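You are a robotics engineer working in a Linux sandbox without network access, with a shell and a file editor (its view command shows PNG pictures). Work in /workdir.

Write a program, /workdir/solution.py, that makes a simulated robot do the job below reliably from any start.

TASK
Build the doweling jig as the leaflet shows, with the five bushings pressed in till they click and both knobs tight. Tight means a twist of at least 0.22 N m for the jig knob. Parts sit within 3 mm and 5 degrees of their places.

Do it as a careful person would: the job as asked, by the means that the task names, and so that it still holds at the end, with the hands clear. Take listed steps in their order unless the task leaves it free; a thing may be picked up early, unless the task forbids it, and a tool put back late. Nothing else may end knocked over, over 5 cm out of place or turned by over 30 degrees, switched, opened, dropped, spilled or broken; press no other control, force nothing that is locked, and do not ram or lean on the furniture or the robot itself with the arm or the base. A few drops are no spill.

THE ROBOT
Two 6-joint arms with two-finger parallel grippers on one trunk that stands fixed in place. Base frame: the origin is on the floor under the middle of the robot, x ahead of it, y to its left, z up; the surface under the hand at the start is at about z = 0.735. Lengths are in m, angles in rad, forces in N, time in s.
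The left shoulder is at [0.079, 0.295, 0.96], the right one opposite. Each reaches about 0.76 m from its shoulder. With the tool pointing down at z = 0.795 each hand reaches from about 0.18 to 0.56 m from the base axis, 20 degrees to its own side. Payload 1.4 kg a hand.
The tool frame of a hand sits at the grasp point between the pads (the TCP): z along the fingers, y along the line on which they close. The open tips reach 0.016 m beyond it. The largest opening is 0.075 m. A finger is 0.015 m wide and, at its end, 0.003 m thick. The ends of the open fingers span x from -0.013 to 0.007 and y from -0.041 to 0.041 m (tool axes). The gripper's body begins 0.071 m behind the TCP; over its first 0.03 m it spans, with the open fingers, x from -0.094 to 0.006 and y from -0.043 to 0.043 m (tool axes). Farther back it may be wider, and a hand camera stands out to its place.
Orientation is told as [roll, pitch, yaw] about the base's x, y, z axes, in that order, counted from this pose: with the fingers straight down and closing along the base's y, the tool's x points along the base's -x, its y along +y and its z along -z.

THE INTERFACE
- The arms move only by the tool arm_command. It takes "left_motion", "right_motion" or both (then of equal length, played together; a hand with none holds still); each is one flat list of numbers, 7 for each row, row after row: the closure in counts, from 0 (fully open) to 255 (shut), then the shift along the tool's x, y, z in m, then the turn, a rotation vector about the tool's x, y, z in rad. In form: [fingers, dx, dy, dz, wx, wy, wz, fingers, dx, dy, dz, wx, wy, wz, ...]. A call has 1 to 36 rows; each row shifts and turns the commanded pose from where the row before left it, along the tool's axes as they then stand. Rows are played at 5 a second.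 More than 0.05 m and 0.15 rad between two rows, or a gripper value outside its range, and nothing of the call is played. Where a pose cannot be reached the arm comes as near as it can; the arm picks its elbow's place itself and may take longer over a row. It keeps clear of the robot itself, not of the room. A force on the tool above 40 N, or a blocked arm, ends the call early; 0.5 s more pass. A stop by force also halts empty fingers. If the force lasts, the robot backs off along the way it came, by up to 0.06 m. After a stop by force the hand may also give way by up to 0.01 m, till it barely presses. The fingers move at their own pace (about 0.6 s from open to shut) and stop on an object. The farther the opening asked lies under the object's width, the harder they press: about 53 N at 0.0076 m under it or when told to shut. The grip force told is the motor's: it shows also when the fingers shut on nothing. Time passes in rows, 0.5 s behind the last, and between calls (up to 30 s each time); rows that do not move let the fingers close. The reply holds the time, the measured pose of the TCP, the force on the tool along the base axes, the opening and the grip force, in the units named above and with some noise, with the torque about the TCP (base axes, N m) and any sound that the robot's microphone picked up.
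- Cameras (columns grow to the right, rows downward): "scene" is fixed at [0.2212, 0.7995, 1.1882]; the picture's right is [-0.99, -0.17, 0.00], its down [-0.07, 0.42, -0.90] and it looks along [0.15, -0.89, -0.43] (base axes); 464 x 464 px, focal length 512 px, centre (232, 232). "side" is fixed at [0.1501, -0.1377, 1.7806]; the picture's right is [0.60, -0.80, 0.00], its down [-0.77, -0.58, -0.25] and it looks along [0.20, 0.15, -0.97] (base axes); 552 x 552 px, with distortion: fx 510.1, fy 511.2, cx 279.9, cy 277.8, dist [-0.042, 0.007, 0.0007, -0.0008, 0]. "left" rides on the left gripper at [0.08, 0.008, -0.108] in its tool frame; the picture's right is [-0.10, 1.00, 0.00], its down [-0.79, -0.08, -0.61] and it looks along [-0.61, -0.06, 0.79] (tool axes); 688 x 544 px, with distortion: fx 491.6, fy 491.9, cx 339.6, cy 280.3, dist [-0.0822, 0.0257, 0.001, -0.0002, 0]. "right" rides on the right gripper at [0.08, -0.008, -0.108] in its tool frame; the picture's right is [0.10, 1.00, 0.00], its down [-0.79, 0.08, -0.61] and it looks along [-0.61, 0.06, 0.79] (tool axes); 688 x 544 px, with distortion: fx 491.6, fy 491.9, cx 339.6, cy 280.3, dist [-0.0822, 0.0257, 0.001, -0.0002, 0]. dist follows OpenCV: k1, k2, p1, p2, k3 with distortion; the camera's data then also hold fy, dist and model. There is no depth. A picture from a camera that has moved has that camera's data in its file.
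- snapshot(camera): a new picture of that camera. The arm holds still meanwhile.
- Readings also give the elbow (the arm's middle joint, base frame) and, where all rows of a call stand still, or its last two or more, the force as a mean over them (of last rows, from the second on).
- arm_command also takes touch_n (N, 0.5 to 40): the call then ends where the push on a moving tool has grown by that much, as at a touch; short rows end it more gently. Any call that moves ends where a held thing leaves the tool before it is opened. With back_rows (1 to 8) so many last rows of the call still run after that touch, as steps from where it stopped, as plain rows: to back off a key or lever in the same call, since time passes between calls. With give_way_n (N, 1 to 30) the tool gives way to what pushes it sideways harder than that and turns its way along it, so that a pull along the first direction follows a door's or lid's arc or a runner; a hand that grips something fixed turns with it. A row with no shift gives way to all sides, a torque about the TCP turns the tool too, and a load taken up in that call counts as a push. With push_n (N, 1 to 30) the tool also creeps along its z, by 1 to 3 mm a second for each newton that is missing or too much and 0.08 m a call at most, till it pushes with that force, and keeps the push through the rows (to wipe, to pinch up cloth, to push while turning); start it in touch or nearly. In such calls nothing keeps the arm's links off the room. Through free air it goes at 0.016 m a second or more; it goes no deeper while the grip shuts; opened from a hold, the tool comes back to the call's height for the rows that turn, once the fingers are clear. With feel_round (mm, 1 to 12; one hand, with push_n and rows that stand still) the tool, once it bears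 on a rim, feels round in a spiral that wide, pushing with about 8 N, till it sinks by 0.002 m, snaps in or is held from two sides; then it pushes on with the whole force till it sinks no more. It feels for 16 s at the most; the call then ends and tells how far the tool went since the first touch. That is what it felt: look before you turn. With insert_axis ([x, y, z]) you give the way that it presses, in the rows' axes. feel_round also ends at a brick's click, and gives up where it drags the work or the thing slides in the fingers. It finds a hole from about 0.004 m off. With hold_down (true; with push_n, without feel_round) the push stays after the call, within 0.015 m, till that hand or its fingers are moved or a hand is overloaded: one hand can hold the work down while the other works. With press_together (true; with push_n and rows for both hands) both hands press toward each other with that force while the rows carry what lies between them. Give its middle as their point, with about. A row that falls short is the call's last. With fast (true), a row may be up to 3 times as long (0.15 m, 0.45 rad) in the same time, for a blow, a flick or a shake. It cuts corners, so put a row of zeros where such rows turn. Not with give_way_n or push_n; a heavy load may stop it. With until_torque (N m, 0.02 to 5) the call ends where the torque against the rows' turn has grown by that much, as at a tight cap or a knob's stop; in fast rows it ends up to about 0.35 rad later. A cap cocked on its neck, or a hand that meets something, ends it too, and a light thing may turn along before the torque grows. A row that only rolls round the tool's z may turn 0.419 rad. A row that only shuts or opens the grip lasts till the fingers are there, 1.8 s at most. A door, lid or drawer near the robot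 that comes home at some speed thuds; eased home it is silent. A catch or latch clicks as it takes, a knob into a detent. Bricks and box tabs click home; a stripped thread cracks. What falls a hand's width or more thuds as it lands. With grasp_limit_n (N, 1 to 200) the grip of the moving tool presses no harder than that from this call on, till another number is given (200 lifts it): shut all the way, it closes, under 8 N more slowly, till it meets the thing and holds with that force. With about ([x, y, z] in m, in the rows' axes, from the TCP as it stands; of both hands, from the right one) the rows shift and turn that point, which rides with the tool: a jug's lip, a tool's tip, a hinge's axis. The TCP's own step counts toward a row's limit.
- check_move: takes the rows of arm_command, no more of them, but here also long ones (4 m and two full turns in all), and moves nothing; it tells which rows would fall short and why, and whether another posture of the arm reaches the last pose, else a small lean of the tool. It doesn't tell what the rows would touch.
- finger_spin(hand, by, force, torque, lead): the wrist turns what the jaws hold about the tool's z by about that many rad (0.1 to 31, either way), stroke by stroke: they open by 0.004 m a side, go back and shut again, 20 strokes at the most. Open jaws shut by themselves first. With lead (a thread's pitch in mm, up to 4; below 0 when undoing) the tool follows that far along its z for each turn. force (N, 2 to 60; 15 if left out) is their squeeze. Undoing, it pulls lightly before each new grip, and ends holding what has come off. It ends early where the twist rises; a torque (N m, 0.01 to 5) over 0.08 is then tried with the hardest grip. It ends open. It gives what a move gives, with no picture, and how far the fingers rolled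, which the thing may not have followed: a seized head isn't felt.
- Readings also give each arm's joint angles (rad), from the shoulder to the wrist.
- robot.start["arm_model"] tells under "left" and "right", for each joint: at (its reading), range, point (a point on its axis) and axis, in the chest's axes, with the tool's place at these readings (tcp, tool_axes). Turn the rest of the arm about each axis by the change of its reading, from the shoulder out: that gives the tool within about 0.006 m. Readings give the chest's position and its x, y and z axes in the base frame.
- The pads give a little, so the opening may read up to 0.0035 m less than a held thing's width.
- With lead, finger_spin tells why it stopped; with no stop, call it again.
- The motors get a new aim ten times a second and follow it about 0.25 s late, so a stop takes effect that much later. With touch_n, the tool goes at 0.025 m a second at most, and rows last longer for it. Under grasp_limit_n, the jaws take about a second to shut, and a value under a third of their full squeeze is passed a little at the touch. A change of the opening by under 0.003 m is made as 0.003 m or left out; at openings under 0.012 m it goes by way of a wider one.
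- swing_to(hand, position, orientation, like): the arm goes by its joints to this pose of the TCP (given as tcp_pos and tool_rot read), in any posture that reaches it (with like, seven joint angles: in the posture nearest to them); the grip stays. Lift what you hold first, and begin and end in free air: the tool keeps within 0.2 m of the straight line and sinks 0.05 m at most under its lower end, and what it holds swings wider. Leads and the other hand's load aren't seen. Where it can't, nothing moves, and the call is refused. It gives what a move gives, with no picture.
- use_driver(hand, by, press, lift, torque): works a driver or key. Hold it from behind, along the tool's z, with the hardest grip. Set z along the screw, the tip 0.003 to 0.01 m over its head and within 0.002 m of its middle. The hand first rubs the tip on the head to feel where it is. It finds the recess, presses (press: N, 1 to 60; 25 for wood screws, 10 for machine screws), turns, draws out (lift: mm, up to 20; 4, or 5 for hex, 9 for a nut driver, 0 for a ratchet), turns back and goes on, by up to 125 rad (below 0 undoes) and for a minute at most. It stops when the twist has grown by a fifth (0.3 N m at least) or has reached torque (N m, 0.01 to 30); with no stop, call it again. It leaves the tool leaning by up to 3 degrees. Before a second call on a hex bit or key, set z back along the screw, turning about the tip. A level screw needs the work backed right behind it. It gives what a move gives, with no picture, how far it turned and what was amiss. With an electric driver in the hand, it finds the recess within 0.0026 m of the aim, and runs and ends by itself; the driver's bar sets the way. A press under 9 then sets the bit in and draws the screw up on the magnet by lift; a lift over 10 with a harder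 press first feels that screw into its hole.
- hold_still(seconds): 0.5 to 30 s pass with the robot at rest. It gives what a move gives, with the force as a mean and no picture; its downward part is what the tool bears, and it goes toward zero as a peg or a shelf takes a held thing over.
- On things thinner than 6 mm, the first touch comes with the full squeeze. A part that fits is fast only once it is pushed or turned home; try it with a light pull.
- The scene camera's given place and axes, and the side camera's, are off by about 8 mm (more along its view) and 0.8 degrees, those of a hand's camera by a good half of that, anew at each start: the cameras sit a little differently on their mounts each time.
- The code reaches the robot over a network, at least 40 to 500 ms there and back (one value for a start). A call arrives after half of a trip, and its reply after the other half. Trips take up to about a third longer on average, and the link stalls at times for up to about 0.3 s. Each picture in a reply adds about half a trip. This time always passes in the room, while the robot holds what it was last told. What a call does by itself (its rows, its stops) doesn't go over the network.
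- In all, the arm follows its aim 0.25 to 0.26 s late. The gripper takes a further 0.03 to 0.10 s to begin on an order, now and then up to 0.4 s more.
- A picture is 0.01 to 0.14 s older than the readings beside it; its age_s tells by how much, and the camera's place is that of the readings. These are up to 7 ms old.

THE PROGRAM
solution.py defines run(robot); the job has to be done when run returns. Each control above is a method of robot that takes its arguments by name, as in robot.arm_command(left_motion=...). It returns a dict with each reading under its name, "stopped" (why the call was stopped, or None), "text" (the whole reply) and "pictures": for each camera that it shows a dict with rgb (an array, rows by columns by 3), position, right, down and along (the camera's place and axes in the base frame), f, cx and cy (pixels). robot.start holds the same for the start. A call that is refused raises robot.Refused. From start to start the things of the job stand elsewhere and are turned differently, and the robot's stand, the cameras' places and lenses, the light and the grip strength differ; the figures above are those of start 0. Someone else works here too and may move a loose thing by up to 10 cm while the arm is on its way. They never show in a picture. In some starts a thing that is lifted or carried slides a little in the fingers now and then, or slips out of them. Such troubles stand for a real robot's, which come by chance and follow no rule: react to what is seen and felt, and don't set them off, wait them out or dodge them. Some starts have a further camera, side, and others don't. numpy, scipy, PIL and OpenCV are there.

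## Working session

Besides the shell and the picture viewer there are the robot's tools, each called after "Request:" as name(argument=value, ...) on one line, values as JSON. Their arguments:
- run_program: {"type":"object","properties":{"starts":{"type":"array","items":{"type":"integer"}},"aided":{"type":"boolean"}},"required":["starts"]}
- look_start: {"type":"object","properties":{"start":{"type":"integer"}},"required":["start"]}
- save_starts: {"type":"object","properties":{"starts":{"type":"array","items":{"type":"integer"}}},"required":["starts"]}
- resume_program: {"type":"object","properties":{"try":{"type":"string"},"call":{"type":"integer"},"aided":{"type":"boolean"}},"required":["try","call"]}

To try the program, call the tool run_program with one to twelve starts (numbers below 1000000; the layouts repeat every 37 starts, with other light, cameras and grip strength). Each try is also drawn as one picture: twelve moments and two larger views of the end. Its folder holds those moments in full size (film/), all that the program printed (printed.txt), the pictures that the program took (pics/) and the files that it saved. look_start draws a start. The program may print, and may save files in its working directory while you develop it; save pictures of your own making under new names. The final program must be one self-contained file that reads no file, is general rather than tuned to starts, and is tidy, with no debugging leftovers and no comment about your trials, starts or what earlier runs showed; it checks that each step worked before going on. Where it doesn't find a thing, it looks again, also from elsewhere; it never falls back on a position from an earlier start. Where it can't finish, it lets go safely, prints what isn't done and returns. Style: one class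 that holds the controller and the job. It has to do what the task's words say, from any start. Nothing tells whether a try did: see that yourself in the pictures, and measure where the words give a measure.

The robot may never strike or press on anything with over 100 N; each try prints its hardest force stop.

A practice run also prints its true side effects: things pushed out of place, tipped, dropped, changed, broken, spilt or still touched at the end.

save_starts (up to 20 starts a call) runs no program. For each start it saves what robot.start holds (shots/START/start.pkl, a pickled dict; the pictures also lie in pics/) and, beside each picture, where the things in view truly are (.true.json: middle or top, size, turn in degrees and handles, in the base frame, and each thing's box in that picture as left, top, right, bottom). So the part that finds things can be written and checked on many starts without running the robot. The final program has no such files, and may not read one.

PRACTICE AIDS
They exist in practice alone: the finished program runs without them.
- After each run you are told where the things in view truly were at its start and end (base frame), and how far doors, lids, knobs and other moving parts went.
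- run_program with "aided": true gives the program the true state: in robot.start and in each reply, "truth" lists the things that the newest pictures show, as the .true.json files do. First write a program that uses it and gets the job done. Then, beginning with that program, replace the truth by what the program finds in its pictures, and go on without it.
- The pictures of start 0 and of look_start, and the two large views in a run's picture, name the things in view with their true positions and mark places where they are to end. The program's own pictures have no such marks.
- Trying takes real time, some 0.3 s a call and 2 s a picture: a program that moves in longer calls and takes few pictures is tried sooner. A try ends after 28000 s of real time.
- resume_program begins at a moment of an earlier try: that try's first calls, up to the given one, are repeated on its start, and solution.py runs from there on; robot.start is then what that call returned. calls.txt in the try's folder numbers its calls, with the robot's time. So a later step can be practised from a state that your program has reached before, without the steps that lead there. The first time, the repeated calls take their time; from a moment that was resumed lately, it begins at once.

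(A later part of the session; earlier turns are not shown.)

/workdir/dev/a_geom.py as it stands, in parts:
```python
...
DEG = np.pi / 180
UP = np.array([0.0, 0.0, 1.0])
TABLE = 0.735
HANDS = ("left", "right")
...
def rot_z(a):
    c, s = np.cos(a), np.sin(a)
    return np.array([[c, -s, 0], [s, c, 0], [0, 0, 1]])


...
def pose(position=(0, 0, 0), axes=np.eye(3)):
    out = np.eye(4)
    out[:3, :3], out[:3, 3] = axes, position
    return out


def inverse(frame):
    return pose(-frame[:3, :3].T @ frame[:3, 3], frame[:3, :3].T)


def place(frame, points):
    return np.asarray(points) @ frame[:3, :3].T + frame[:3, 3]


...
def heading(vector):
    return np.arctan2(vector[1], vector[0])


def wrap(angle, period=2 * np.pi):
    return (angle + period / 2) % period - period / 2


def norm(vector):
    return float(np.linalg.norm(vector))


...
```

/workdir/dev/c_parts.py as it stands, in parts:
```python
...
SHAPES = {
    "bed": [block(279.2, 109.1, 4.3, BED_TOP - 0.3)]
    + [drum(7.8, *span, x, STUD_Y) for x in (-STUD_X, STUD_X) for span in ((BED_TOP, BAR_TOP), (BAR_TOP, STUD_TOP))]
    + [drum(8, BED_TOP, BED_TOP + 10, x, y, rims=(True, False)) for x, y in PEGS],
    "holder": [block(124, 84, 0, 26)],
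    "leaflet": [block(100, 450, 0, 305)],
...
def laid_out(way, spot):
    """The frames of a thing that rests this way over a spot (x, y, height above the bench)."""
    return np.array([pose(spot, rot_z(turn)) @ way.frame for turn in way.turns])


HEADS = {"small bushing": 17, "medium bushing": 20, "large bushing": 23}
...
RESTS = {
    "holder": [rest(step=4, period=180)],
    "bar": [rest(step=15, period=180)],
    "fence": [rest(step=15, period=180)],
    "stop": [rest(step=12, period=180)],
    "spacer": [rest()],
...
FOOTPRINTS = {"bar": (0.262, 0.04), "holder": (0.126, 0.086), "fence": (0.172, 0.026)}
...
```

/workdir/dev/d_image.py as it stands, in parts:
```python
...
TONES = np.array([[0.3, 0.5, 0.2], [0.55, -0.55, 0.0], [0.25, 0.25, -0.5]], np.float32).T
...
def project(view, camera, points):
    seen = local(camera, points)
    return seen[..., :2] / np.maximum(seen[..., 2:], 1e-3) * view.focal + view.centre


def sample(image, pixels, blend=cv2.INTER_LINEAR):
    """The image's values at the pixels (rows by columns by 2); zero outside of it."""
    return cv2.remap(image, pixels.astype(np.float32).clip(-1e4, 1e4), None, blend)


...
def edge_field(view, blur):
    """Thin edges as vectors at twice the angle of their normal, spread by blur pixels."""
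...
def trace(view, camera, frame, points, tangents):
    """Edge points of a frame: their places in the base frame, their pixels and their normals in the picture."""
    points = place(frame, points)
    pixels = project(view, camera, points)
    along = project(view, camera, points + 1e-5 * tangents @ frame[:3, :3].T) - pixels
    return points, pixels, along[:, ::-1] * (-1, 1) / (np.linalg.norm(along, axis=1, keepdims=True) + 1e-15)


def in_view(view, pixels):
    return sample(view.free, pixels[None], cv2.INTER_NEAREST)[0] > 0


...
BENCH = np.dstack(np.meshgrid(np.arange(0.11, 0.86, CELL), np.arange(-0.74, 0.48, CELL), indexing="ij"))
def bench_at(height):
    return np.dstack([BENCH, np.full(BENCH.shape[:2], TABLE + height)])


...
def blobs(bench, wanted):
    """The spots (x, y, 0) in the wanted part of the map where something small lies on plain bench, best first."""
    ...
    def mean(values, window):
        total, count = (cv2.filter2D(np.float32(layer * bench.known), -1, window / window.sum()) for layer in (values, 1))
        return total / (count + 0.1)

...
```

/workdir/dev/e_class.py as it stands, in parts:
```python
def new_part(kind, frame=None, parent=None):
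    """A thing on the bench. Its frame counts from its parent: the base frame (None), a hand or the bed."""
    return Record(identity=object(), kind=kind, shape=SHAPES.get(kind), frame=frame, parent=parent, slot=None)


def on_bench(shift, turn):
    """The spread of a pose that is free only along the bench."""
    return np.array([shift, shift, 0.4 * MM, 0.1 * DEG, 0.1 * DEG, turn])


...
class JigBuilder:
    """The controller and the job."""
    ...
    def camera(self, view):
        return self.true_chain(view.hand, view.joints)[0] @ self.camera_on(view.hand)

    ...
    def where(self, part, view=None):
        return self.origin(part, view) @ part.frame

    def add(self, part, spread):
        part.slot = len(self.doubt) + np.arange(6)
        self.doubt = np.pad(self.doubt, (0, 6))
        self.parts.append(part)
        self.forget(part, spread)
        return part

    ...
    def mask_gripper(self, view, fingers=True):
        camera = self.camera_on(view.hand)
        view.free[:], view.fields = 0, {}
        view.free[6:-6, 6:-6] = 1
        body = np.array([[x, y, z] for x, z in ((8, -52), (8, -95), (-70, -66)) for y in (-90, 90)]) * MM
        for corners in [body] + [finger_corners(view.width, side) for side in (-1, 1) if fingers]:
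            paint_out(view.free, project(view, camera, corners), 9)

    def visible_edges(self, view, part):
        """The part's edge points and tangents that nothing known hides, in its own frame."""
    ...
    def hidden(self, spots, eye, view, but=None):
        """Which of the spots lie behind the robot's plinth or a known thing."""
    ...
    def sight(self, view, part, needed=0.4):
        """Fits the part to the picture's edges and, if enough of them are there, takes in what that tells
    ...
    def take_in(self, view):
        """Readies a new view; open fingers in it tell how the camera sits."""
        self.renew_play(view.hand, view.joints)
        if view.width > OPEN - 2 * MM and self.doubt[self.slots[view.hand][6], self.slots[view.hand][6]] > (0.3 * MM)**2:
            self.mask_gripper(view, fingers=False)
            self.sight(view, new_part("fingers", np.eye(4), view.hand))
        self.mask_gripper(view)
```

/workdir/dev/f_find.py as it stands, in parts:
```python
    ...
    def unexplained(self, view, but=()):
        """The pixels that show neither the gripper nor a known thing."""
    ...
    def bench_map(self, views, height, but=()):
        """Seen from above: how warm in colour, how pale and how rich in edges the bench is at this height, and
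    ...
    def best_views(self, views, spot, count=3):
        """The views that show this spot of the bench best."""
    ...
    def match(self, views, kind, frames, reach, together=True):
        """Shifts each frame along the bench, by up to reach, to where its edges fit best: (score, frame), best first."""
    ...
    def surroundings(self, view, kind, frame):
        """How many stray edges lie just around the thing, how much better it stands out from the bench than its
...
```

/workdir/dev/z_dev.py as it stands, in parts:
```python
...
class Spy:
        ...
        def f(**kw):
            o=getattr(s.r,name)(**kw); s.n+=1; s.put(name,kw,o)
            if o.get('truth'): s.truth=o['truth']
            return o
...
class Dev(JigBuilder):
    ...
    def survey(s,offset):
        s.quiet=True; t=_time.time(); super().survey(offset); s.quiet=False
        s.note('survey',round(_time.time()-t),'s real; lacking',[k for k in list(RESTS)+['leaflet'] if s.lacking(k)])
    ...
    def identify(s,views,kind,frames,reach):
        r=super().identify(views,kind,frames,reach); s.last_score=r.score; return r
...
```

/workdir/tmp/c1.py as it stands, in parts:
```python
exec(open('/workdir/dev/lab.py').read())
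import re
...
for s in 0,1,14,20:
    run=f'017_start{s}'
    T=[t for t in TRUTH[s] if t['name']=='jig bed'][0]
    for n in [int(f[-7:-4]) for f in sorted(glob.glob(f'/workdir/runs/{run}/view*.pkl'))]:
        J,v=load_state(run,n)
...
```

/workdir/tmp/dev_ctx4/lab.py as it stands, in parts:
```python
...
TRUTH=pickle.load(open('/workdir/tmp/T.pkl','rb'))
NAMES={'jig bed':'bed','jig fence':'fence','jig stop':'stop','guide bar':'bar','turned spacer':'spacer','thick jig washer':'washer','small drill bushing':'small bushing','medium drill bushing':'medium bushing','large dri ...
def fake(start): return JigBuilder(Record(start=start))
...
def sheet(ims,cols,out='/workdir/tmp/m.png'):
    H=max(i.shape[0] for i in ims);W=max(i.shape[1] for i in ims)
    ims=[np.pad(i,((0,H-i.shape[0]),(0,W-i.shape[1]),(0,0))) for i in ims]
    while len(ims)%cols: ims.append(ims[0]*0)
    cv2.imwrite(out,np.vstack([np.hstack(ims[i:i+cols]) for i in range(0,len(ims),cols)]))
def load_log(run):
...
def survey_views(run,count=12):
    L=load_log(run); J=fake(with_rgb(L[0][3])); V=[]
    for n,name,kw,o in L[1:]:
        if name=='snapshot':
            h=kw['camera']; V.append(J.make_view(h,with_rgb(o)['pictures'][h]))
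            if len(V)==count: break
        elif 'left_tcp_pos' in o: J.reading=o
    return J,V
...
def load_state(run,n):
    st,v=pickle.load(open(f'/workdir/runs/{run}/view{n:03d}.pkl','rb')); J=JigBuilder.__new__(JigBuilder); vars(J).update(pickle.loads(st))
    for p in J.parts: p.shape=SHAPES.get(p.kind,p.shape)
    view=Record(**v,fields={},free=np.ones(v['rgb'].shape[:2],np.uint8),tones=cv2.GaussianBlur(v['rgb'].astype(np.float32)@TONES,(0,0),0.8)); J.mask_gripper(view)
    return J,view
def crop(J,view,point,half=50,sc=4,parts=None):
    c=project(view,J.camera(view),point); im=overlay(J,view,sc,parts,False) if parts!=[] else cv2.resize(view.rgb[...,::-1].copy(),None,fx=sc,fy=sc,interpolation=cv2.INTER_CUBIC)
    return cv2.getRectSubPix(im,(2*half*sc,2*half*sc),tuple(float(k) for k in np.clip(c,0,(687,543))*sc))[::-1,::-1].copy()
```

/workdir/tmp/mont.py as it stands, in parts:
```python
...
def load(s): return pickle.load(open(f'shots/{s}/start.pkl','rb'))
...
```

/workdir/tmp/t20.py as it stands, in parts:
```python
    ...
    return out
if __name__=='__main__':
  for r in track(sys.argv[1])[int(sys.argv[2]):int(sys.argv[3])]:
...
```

View /workdir/tmp/m.png

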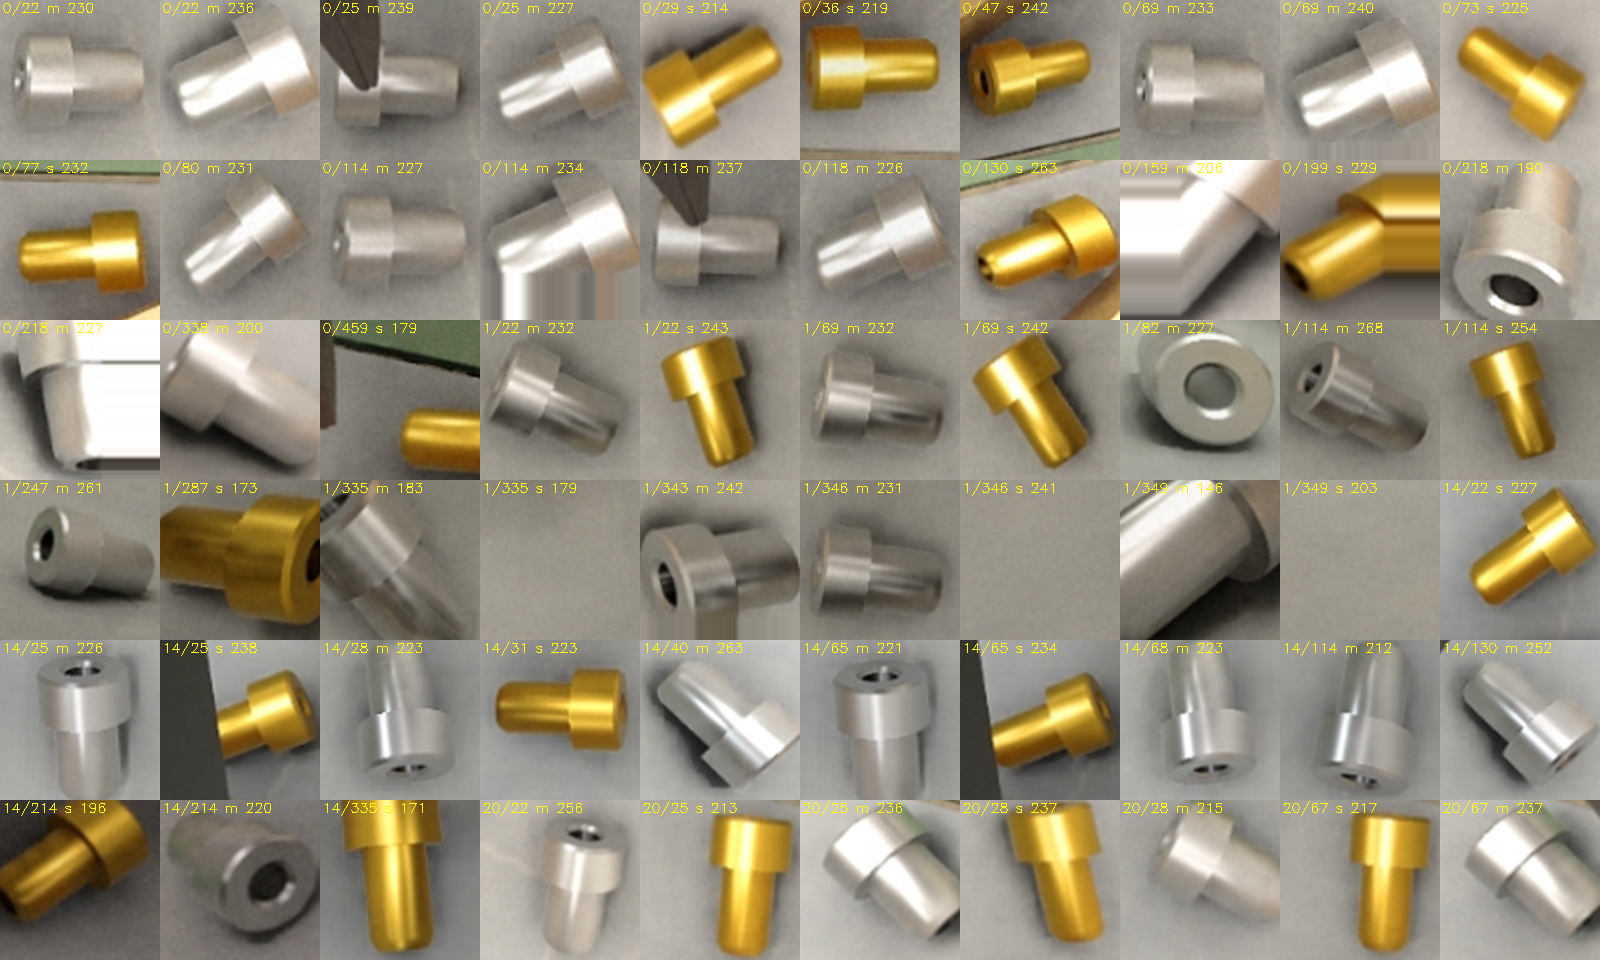

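```bash
cd /workdir && cat > tmp/c2.py <<'E'
exec(open('/workdir/dev/lab.py').read())
def cases(runs):
  for run in runs:
    s=int(run.split('start')[1])%37
    T=[t for t in TRUTH[s] if t['name']=='jig bed'][0]
    for n in [int(f.split('view')[1][:-4]) for f in sorted(glob.glob(f'/workdir/runs/{run}/view*.pkl'))]:
        J,v=load_state(run,n)
        if any(x.part is not None and x.kind in HEADS for x in J.seats): break
        G=J.bed.frame@inverse(pose((*T['centre'][:2],TABLE),rot_z(T['yaw']*DEG)))
        cam=J.camera(v)
        for t in TRUTH[s]:
            if t['name'] in('small drill bushing','medium drill bushing'):
                p=place(G,t['centre']); u=project(v,cam,p); d=norm(cam[:3,3]-p)
                if d<0.27 and in_view(v,u+np.array([[0,0],[30,0],[-30,0],[0,30],[0,-30]])).all():
                    J.parts=[q for q in J.parts if norm(J.where(q)[:2,3]-p[:2])>0.03]
                    v.unexplained=J.unexplained(v)
                    yield run,n,J,v,NAMES[t['name']],p,t['yaw']*DEG+heading(G[:3,0])
if __name__=='__main__':
  ims=[]
  for run,n,J,v,kind,p,yaw in cases([f'017_start{s}' for s in (0,1,14,20)]):
    fr=laid_out(RESTS[kind][0],p*(1,1,0)); co=J.match([v],kind,fr,0.011)
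    b=J.identify([v],kind,fr,0.011); L=J.surroundings(v,kind,b.frame); fine=J.match([v],kind,[b.frame],0.001,False)[0][0]
    e=wrap(heading(b.frame[:3,2])-yaw)/DEG
    print(run[4:],n,kind[0],f'tot {b.score:.2f} coarse {co[0][0]:.2f} fine {fine:.2f} yawerr {e:.0f}',L)
    im=crop(J,v,b.frame[:3,3],45,2,[new_part(kind,b.frame)]); cv2.putText(im,f"{run[9:]}/{n} {b.score:.2f}",(2,12),0,.45,(0,255,255),1); ims.append(im)
  sheet(ims[:54],9)
E
python3 tmp/c2.py
```

```text
start0 22 m tot 0.36 coarse 0.33 fine 0.27 yawerr 179 [ 0.1   0.34 -0.01  0.02  0.02]
start0 22 m tot 0.17 coarse 0.42 fine 0.23 yawerr 96 [ 0.49  0.34 -0.1   0.01  0.01]
start0 25 m tot 0.13 coarse 0.34 fine 0.17 yawerr -84 [ 0.44  0.34 -0.08  0.01  0.  ]
start0 29 s tot 0.15 coarse 0.58 fine 0.30 yawerr -93 [ 0.82  0.44 -0.23  0.1   0.45]
start0 36 s tot 0.50 coarse 0.52 fine 0.39 yawerr 179 [ 0.28  0.57 -0.43  0.2   0.91]
start0 69 m tot 0.33 coarse 0.33 fine 0.24 yawerr 179 [ 0.12  0.34 -0.01  0.02  0.03]
start0 73 s tot 0.55 coarse 0.42 fine 0.32 yawerr 180 [ 0.15  0.73 -0.36  0.2   0.91]
start0 77 s tot -0.25 coarse 0.55 fine 0.21 yawerr -79 [ 0.85 -0.04 -0.01  0.03  0.14]
start0 80 m tot 0.14 coarse 0.41 fine 0.21 yawerr -90 [ 0.46  0.31 -0.11  0.    0.  ]
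start0 114 m tot 0.34 coarse 0.34 fine 0.25 yawerr 179 [ 0.13  0.34 -0.04  0.02  0.03]
start0 118 m tot 0.11 coarse 0.37 fine 0.18 yawerr -90 [ 0.49  0.29 -0.08  0.01  0.  ]
start0 130 s tot 0.42 coarse 0.56 fine 0.39 yawerr 179 [ 0.48  0.57 -0.37  0.22  0.96]
start0 218 m tot 0.44 coarse 0.52 fine 0.41 yawerr 179 [ 0.22  0.36 -0.13  0.03  0.03]
start0 338 m tot 0.20 coarse 0.29 fine 0.26 yawerr 179 [ 0.38  0.22 -0.22  0.02  0.04]
start1 22 m tot 0.35 coarse 0.47 fine 0.27 yawerr -179 [ 0.21  0.42 -0.25  0.01  0.02]
start1 22 s tot 0.32 coarse 0.49 fine 0.32 yawerr -90 [ 0.44  0.45 -0.28  0.13  0.48]
start1 69 m tot 0.39 coarse 0.42 fine 0.28 yawerr -179 [ 0.17  0.45 -0.28  0.02  0.03]
start1 69 s tot 0.28 coarse 0.54 fine 0.31 yawerr -90 [ 0.51  0.44 -0.26  0.13  0.46]
start1 82 m tot 0.29 coarse 0.83 fine 0.47 yawerr 179 [ 0.44 -0.01 -0.13  0.03  0.04]
start1 114 m tot 0.38 coarse 0.42 fine 0.29 yawerr -179 [ 0.19  0.44 -0.29  0.02  0.03]
start1 114 s tot 0.28 coarse 0.46 fine 0.32 yawerr 87 [ 0.46  0.36 -0.28  0.16  0.64]
start1 247 m tot 0.52 coarse 0.50 fine 0.39 yawerr 179 [ 0.2   0.52 -0.28  0.01  0.03]
start1 287 s tot 0.61 coarse 0.59 fine 0.51 yawerr 180 [ 0.34  0.66 -0.7   0.28  1.12]
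start1 335 m tot 0.41 coarse 0.48 fine 0.29 yawerr -176 [ 0.14  0.46 -0.28  0.02  0.03]
start1 335 s tot -1.00 coarse 0.05 fine 0.02 yawerr -177 [ 0.01 -0.05 -0.01  0.    0.01]
start1 346 m tot 0.38 coarse 0.49 fine 0.29 yawerr -176 [ 0.22  0.46 -0.27  0.02  0.03]
start1 346 s tot -1.00 coarse 0.03 fine 0.00 yawerr -177 [0.   0.01 0.01 0.   0.  ]
start1 349 m tot 0.30 coarse 0.70 fine 0.49 yawerr -176 [ 0.87  0.44 -0.25  0.01  0.02]
start1 349 s tot -1.00 coarse 0.02 fine 0.00 yawerr -177 [ 0.   -0.   -0.03  0.    0.  ]
start14 22 s tot 0.51 coarse 0.51 fine 0.38 yawerr -180 [ 0.26  0.62 -0.28  0.21  0.98]
start14 25 m tot 0.42 coarse 0.47 fine 0.35 yawerr -180 [ 0.2   0.38 -0.14  0.02  0.03]
start14 28 m tot 0.07 coarse 0.43 fine 0.21 yawerr -91 [ 0.46  0.13 -0.04  0.    0.01]
start14 31 s tot 0.65 coarse 0.39 fine 0.39 yawerr 132 [ 0.07  0.7  -0.43  0.24  1.04]
start14 40 m tot 0.13 coarse 0.32 fine 0.12 yawerr -67 [ 0.31  0.33 -0.21  0.    0.01]
start14 65 m tot 0.44 coarse 0.51 fine 0.34 yawerr 180 [ 0.16  0.41 -0.14  0.02  0.03]
start14 68 m tot 0.06 coarse 0.41 fine 0.23 yawerr 89 [ 0.46  0.04 -0.1   0.01  0.01]
start14 114 m tot 0.37 coarse 0.45 fine 0.27 yawerr 179 [ 0.03  0.29 -0.1   0.01  0.02]
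start14 130 m tot 0.25 coarse 0.41 fine 0.30 yawerr 179 [ 0.33  0.2  -0.09  0.01  0.02]
start14 214 s tot 0.18 coarse 0.45 fine 0.46 yawerr 132 [ 0.85  0.15 -0.4   0.27  1.08]
start14 214 m tot 0.52 coarse 0.67 fine 0.47 yawerr 179 [ 0.35  0.51 -0.28  0.01  0.04]
start14 335 s tot 0.04 coarse 0.37 fine 0.13 yawerr -156 [ 0.66  0.44 -0.23  0.15  0.65]
start20 22 m tot 0.37 coarse 0.45 fine 0.28 yawerr 177 [ 0.12  0.35 -0.08  0.02  0.02]
start20 25 s tot -0.36 coarse 0.53 fine 0.28 yawerr 167 [ 0.68 -0.17 -0.1   0.01  0.01]
start20 25 m tot 0.19 coarse 0.51 fine 0.39 yawerr 179 [ 0.77  0.29 -0.1   0.01  0.02]
start20 28 s tot 0.31 coarse 0.50 fine 0.33 yawerr -175 [ 0.67  0.63 -0.35  0.21  0.96]
start20 28 m tot 0.02 coarse 0.57 fine 0.19 yawerr 119 [ 0.71 -0.05 -0.1   0.01  0.03]
start20 67 s tot -0.47 coarse 0.59 fine 0.25 yawerr 160 [ 0.72 -0.29 -0.05  0.    0.01]
start20 67 m tot 0.35 coarse 0.48 fine 0.43 yawerr 178 [ 0.53  0.34 -0.08  0.01  0.02]
start20 70 m tot 0.35 coarse 0.44 fine 0.27 yawerr 176 [ 0.15  0.34 -0.09  0.03  0.02]
start20 73 s tot -0.43 coarse 0.55 fine 0.30 yawerr 172 [ 0.78 -0.3  -0.03  0.    0.  ]
start20 73 m tot 0.10 coarse 0.58 fine 0.25 yawerr 178 [ 0.6   0.22 -0.02  0.02  0.03]
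start20 112 s tot 0.00 coarse 0.54 fine 0.30 yawerr 166 [ 0.96  0.21 -0.22  0.07  0.35]
start20 112 m tot 0.16 coarse 0.60 fine 0.39 yawerr 178 [ 0.87  0.29 -0.1   0.01  0.02]
start20 116 m tot 0.35 coarse 0.44 fine 0.29 yawerr 176 [ 0.17  0.35 -0.1   0.02  0.03]
start20 120 s tot 0.32 coarse 0.51 fine 0.35 yawerr -176 [ 0.71  0.65 -0.36  0.21  0.96]
start20 120 m tot 0.12 coarse 0.54 fine 0.26 yawerr 178 [ 0.55  0.2  -0.03  0.02  0.03]
start20 264 m tot -1.00 coarse 0.00 fine 0.00 yawerr 86 [nan nan nan nan nan]
start20 367 s tot 0.61 coarse 0.37 fine 0.38 yawerr 179 [ 0.03  0.65 -0.3   0.23  1.  ]
```

View /workdir/tmp/m.png

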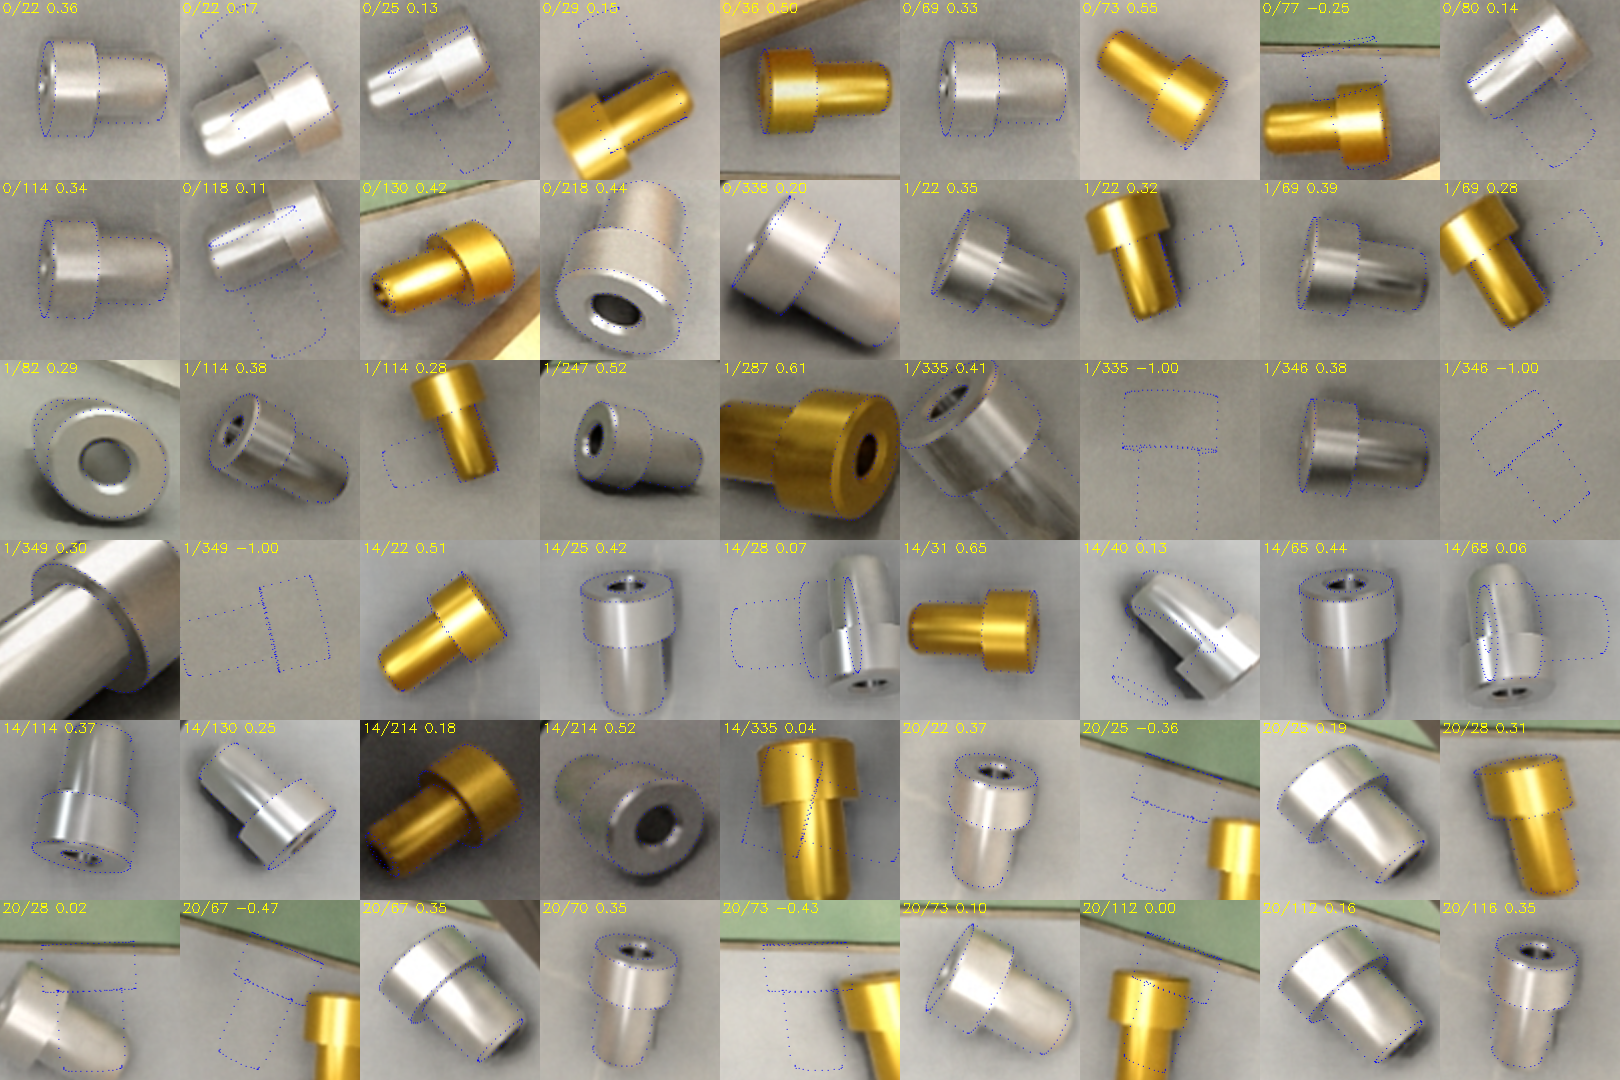

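```bash
cd /workdir && cat > tmp/c3.py <<'E'
__name__='x'; exec(open('/workdir/tmp/c2.py').read())
ims=[]
want={('017_start0',73),('017_start0',36),('017_start14',31),('017_start14',25),('017_start1',346),('017_start20',22)}
for run,n,J,v,kind,p,yaw in cases([f'017_start{s}' for s in (0,1,14,20)]):
    if (run,n) not in want: continue
    want.discard((run,n))
    fr=laid_out(RESTS[kind][0],p*(1,1,0)); b=J.identify([v],kind,fr,0.011)
    part=J.add(new_part(kind,b.frame),on_bench(.002,.1)); sh=J.sight(v,part,0.3)
    e=J.visible_edges(v,part); _,px,nm=trace(v,J.camera(v),part.frame,*e)
    f=sample(edge_field(v,1),px[None])[0]; val=f[:,0]*(nm[:,0]**2-nm[:,1]**2)+f[:,1]*2*nm.prod(1)
    print(run,n,sh,val.mean(),len(val))
    c=px.mean(0).astype(int); S=5; H=42
    for mode in 0,1:
        src=v.rgb[...,::-1] if mode==0 else np.repeat((np.linalg.norm(edge_field(v,0),axis=2)*255).astype(np.uint8)[...,None],3,2)
        im=cv2.resize(np.ascontiguousarray(src[c[1]-H:c[1]+H,c[0]-H:c[0]+H]),None,fx=S,fy=S,interpolation=cv2.INTER_CUBIC if mode==0 else cv2.INTER_NEAREST)
        for u,a in zip(px,val): cv2.circle(im,tuple(int(k) for k in ((u-c+H+.5)*S)),2,(0,int(255*np.clip(a,0,1)),int(255*np.clip(1-a,0,1))),-1)
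        ims.append(im)
sheet(ims,4)
E
python3 tmp/c3.py
```

```text
017_start0 36 0.775323764697602 0.47664187553269854 108
017_start0 73 0.7300453783509213 0.39993323235688827 105
017_start1 346 0.6474718460150862 0.33648500527021663 119
017_start14 25 0.6911621720172427 0.39044079870009823 140
017_start14 31 0.7668310068915193 0.4810314952459981 107
017_start20 22 0.5895942012895098 0.32516335594139933 123
```

View /workdir/tmp/m.png

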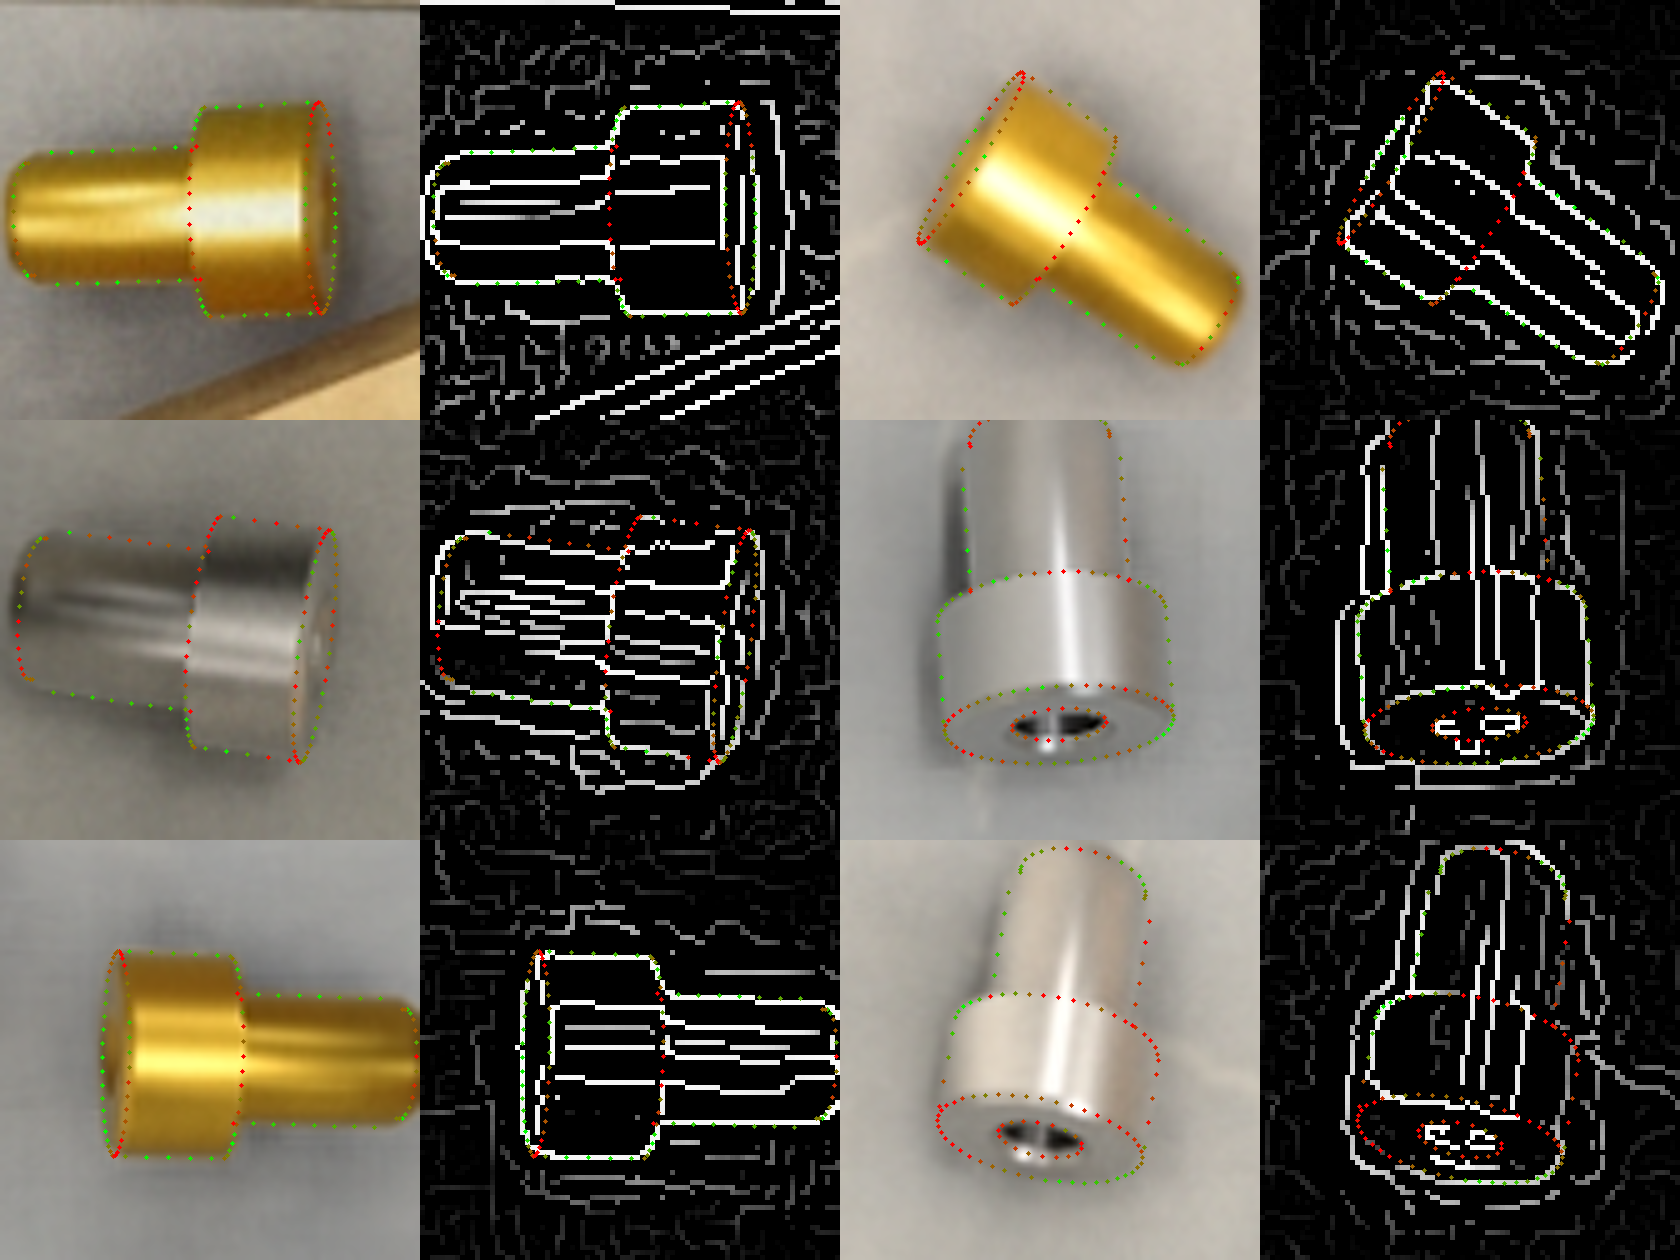

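```bash
cd /workdir && cp -r dev tmp/dev_ctx5 && cat > tmp/mkdata.py <<'E'
# mkdata.py run... : writes tmp/data/<run>.pkl = [(state, [view dicts], [(spot,label,yaw,tilt)])]
exec(open('/workdir/dev/lab.py').read())
os.makedirs('/workdir/tmp/data',exist_ok=True)
KEYS=('hand','joints','width','focal','centre','rgb')
def pack(J): return pickle.dumps({k:v for k,v in vars(J).items() if k not in('robot','reading','play','look','look_at','find_small')}|{'reading':{k:v for k,v in J.reading.items() if k not in('pictures','arm_model')}})
def labelled(J,V,truth,bed,close):
    G=J.bed.frame@inverse(pose((*bed['centre'][:2],TABLE),rot_z(bed['yaw']*DEG))); out=[]; every=[]
    for t in truth:
        k=NAMES.get(t['name']); p=place(G,t['centre'])
        if k: every.append(p)
        if k in RESTS and k not in FOOTPRINTS and t['centre'][2]<0.757:
            if close:
                cam=J.camera(V[0])
                if norm(cam[:3,3]-p)>0.33 or not in_view(V[0],project(V[0],cam,p+np.array([[0,0,0],[.015,0,0],[-.015,0,0],[0,.015,0],[0,-.015,0]]))).all(): continue
                if J.hidden(p+np.array([[0,0,0],[.01,0,0],[-.01,0,0],[0,.01,0],[0,-.01,0]]),cam[:3,3],V[0]).sum()>1: continue
            out.append((p*(1,1,0),k,t['yaw']*DEG+heading(G[:3,0]),t.get('tilt',79 if k in('small bushing','medium bushing') else 0)))
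    wanted=(abs(BENCH-J.bed.frame[:2,3])<(0.4,0.56)).all(2)&(BENCH[...,0]<0.78)
    if close: wanted&=np.linalg.norm(bench_at(0)-J.camera(V[0])[:3,3],axis=2)<0.33
    neg=[b for b in blobs(J.bench_map(V,0.008),wanted) if min(norm(b[:2]-p[:2]) for p in every)>0.03]
    return out+[(b,'-',0,0) for b in neg[:2 if close else 20]]
for run in sys.argv[1:]:
    s=int(run.split('start')[1])%37; data=[]
    bed=[t for t in TRUTH[s] if t['name']=='jig bed'][0]
    J,V=survey_views(run); it=iter(V)
    def look(h): v=next(it); J.take_in(v); return v
    J.play=lambda *a,**k:None; J.look=look; J.find_small=lambda *a:None
    J.survey((0,0,0))
    data.append((pack(J),[{k:getattr(v,k) for k in KEYS} for v in V],labelled(J,V,TRUTH[s],bed,False)))
    log={n:o for n,name,kw,o in load_log(run)}
    for n in sorted(int(f.split('view')[1][:-4]) for f in glob.glob(f'/workdir/runs/{run}/view*.pkl')):
        truth=log[n].get('truth')
        if not truth: continue
        bed=next((t for t in truth if t['name']=='jig bed'),bed)
        J,v=load_state(run,n)
        if any(p.parent in HANDS for p in J.parts): continue
        J.parts=[p for p in J.parts if p.parent is not None or p.kind in('bed','leaflet',*FOOTPRINTS)]
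        L=labelled(J,[v],truth,bed,True)
        if L: data.append((pack(J),[{k:getattr(v,k) for k in KEYS}|{'n':n}],L))
    pickle.dump(data,open(f'/workdir/tmp/data/{run}.pkl','wb')); print(run,len(data),sum(len(d[2]) for d in data),flush=True)
E
cat >> dev/lab.py <<'E'
def unpack(item):
    J=JigBuilder.__new__(JigBuilder); vars(J).update(pickle.loads(item[0])); V=[]
    for p in J.parts: p.shape=SHAPES.get(p.kind,p.shape)
    for v in item[1]:
        view=Record(**v,fields={},free=np.ones(v['rgb'].shape[:2],np.uint8),tones=cv2.GaussianBlur(v['rgb'].astype(np.float32)@TONES,(0,0),0.8)); J.mask_gripper(view); view.unexplained=J.unexplained(view); V.append(view)
    return J,V,item[2]
E
export OMP_NUM_THREADS=1; (python3 tmp/mkdata.py 017_start0 017_start1 007_start3 007_start8 007_start13 007_start17 007_start27 &  python3 tmp/mkdata.py 017_start14 017_start20 007_start29 007_start30 007_start35 007_start36; wait)
```

```text
017_start14 37 118
017_start0 43 148
017_start20 37 127
017_start1 45 139
007_start29 1 32
007_start3 1 32
007_start30 1 32
007_start8 1 32
007_start35 1 32
007_start13 1 32
007_start36 1 32
007_start17 1 32
007_start27 1 32
```

```bash
cd /workdir && cat > tmp/ev.py <<'E'
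# ev.py tag part(0/1) [kinds-filter]
exec(open('/workdir/dev/lab.py').read())
tag,half=sys.argv[1],int(sys.argv[2]); only=sys.argv[3] if len(sys.argv)>3 else ''
if os.path.exists('/workdir/tmp/over.py'): exec(open('/workdir/tmp/over.py').read())
KINDS=[k for k in RESTS if k not in FOOTPRINTS and (not only or k[:2] in only.split(','))]
out=[]; t0=time.time()
for f in sorted(glob.glob('/workdir/tmp/data/*.pkl'))[half::2]:
    for i,item in enumerate(pickle.load(open(f,'rb'))):
        J,V,L=unpack(item); rnd=np.random.default_rng(i)
        for spot,label,yaw,tilt in L:
            if only and label!='-' and label not in KINDS: continue
            if only and label=='-' and rnd.random()<0.5: continue
            spot=spot+np.r_[rnd.normal(0,.002,2),0]
            views=J.best_views(V,spot+(TABLE+.01)*UP)
            for k in KINDS:
                way=RESTS[k][0]
                r=J.identify(views,k,laid_out(way,spot),0.011)
                e=wrap(heading(r.frame[:3,2])-yaw-np.pi) if 'bushing' in k and k[0]!='l' else wrap(heading(r.frame[:3,0])-yaw-np.pi/2,np.pi) if k=='stop' else 0
                out.append(dict(f=f[-15:-4],i=i,spot=spot,close=len(V)==1,label=label,kind=k,score=r.score,err=abs(e)/DEG,frame=r.frame,feat=getattr(r,'feat',None),nv=len(views)))
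pickle.dump(out,open(f'/workdir/tmp/ev_{tag}_{half}.pkl','wb')); print('time',round(time.time()-t0))
E
cat > tmp/evs.py <<'E'
import sys,pickle,numpy as np
np.set_printoptions(precision=2,suppress=True,linewidth=170)
R=sum((pickle.load(open(f'/workdir/tmp/ev_{sys.argv[1]}_{h}.pkl','rb')) for h in (0,1)),[])
best={}
for r in R:
    key=(r['f'],r['i'],tuple(r['spot'])); 
    if key not in best or r['score']>best[key]['score']: best[key]=r
for close in 0,1:
    for k in dict.fromkeys(r['kind'] for r in R):
        P=[r for r in R if r['close']==close and r['kind']==k==r['label'] and r['nv']]
        N=[r['score'] for r in R if r['close']==close and r['kind']==k and r['label']=='-']
        W=[r['score'] for r in R if r['close']==close and r['kind']==k and r['label'] not in('-',k)]
        lost=sum(b['label']==k and b['kind']!=k and b['close']==close and b['nv']>0 for b in best.values())
        if P: print('close ' if close else 'survey',k[:6].ljust(6),'n',len(P),'badyaw',sum(r['err']>12 for r in P),'lost',lost,'pos',np.percentile([r['score'] for r in P],[0,5,20,50]),'neg',np.sort(N)[::-1][[0,1,4]],'other',np.sort(W+[-1])[::-1][:2])
E
cat > tmp/evr.sh <<'E'
export OMP_NUM_THREADS=1 OPENCV_FOR_THREADS_NUM=1; cd /workdir; python3 tmp/ev.py $1 0 $2 & python3 tmp/ev.py $1 1 $2; wait; python3 tmp/evs.py $1
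E
rm -f tmp/over.py; bash tmp/evr.sh base sm,me
```

```text
time 78
time 89
survey small  n 26 badyaw 5 lost 0 pos [0.14 0.23 0.36 0.55] neg [0.38 0.37 0.15] other [0.09 0.02]
survey medium n 26 badyaw 2 lost 0 pos [0.11 0.15 0.27 0.34] neg [0.42 0.41 0.34] other [0.15 0.13]
close  small  n 34 badyaw 18 lost 4 pos [-0.48 -0.32  0.2   0.36] neg [0.58 0.53 0.33] other [0.05 0.03]
close  medium n 41 badyaw 11 lost 0 pos [0.01 0.07 0.16 0.35] neg [0.45 0.37 0.31] other [0.19 0.16]
```

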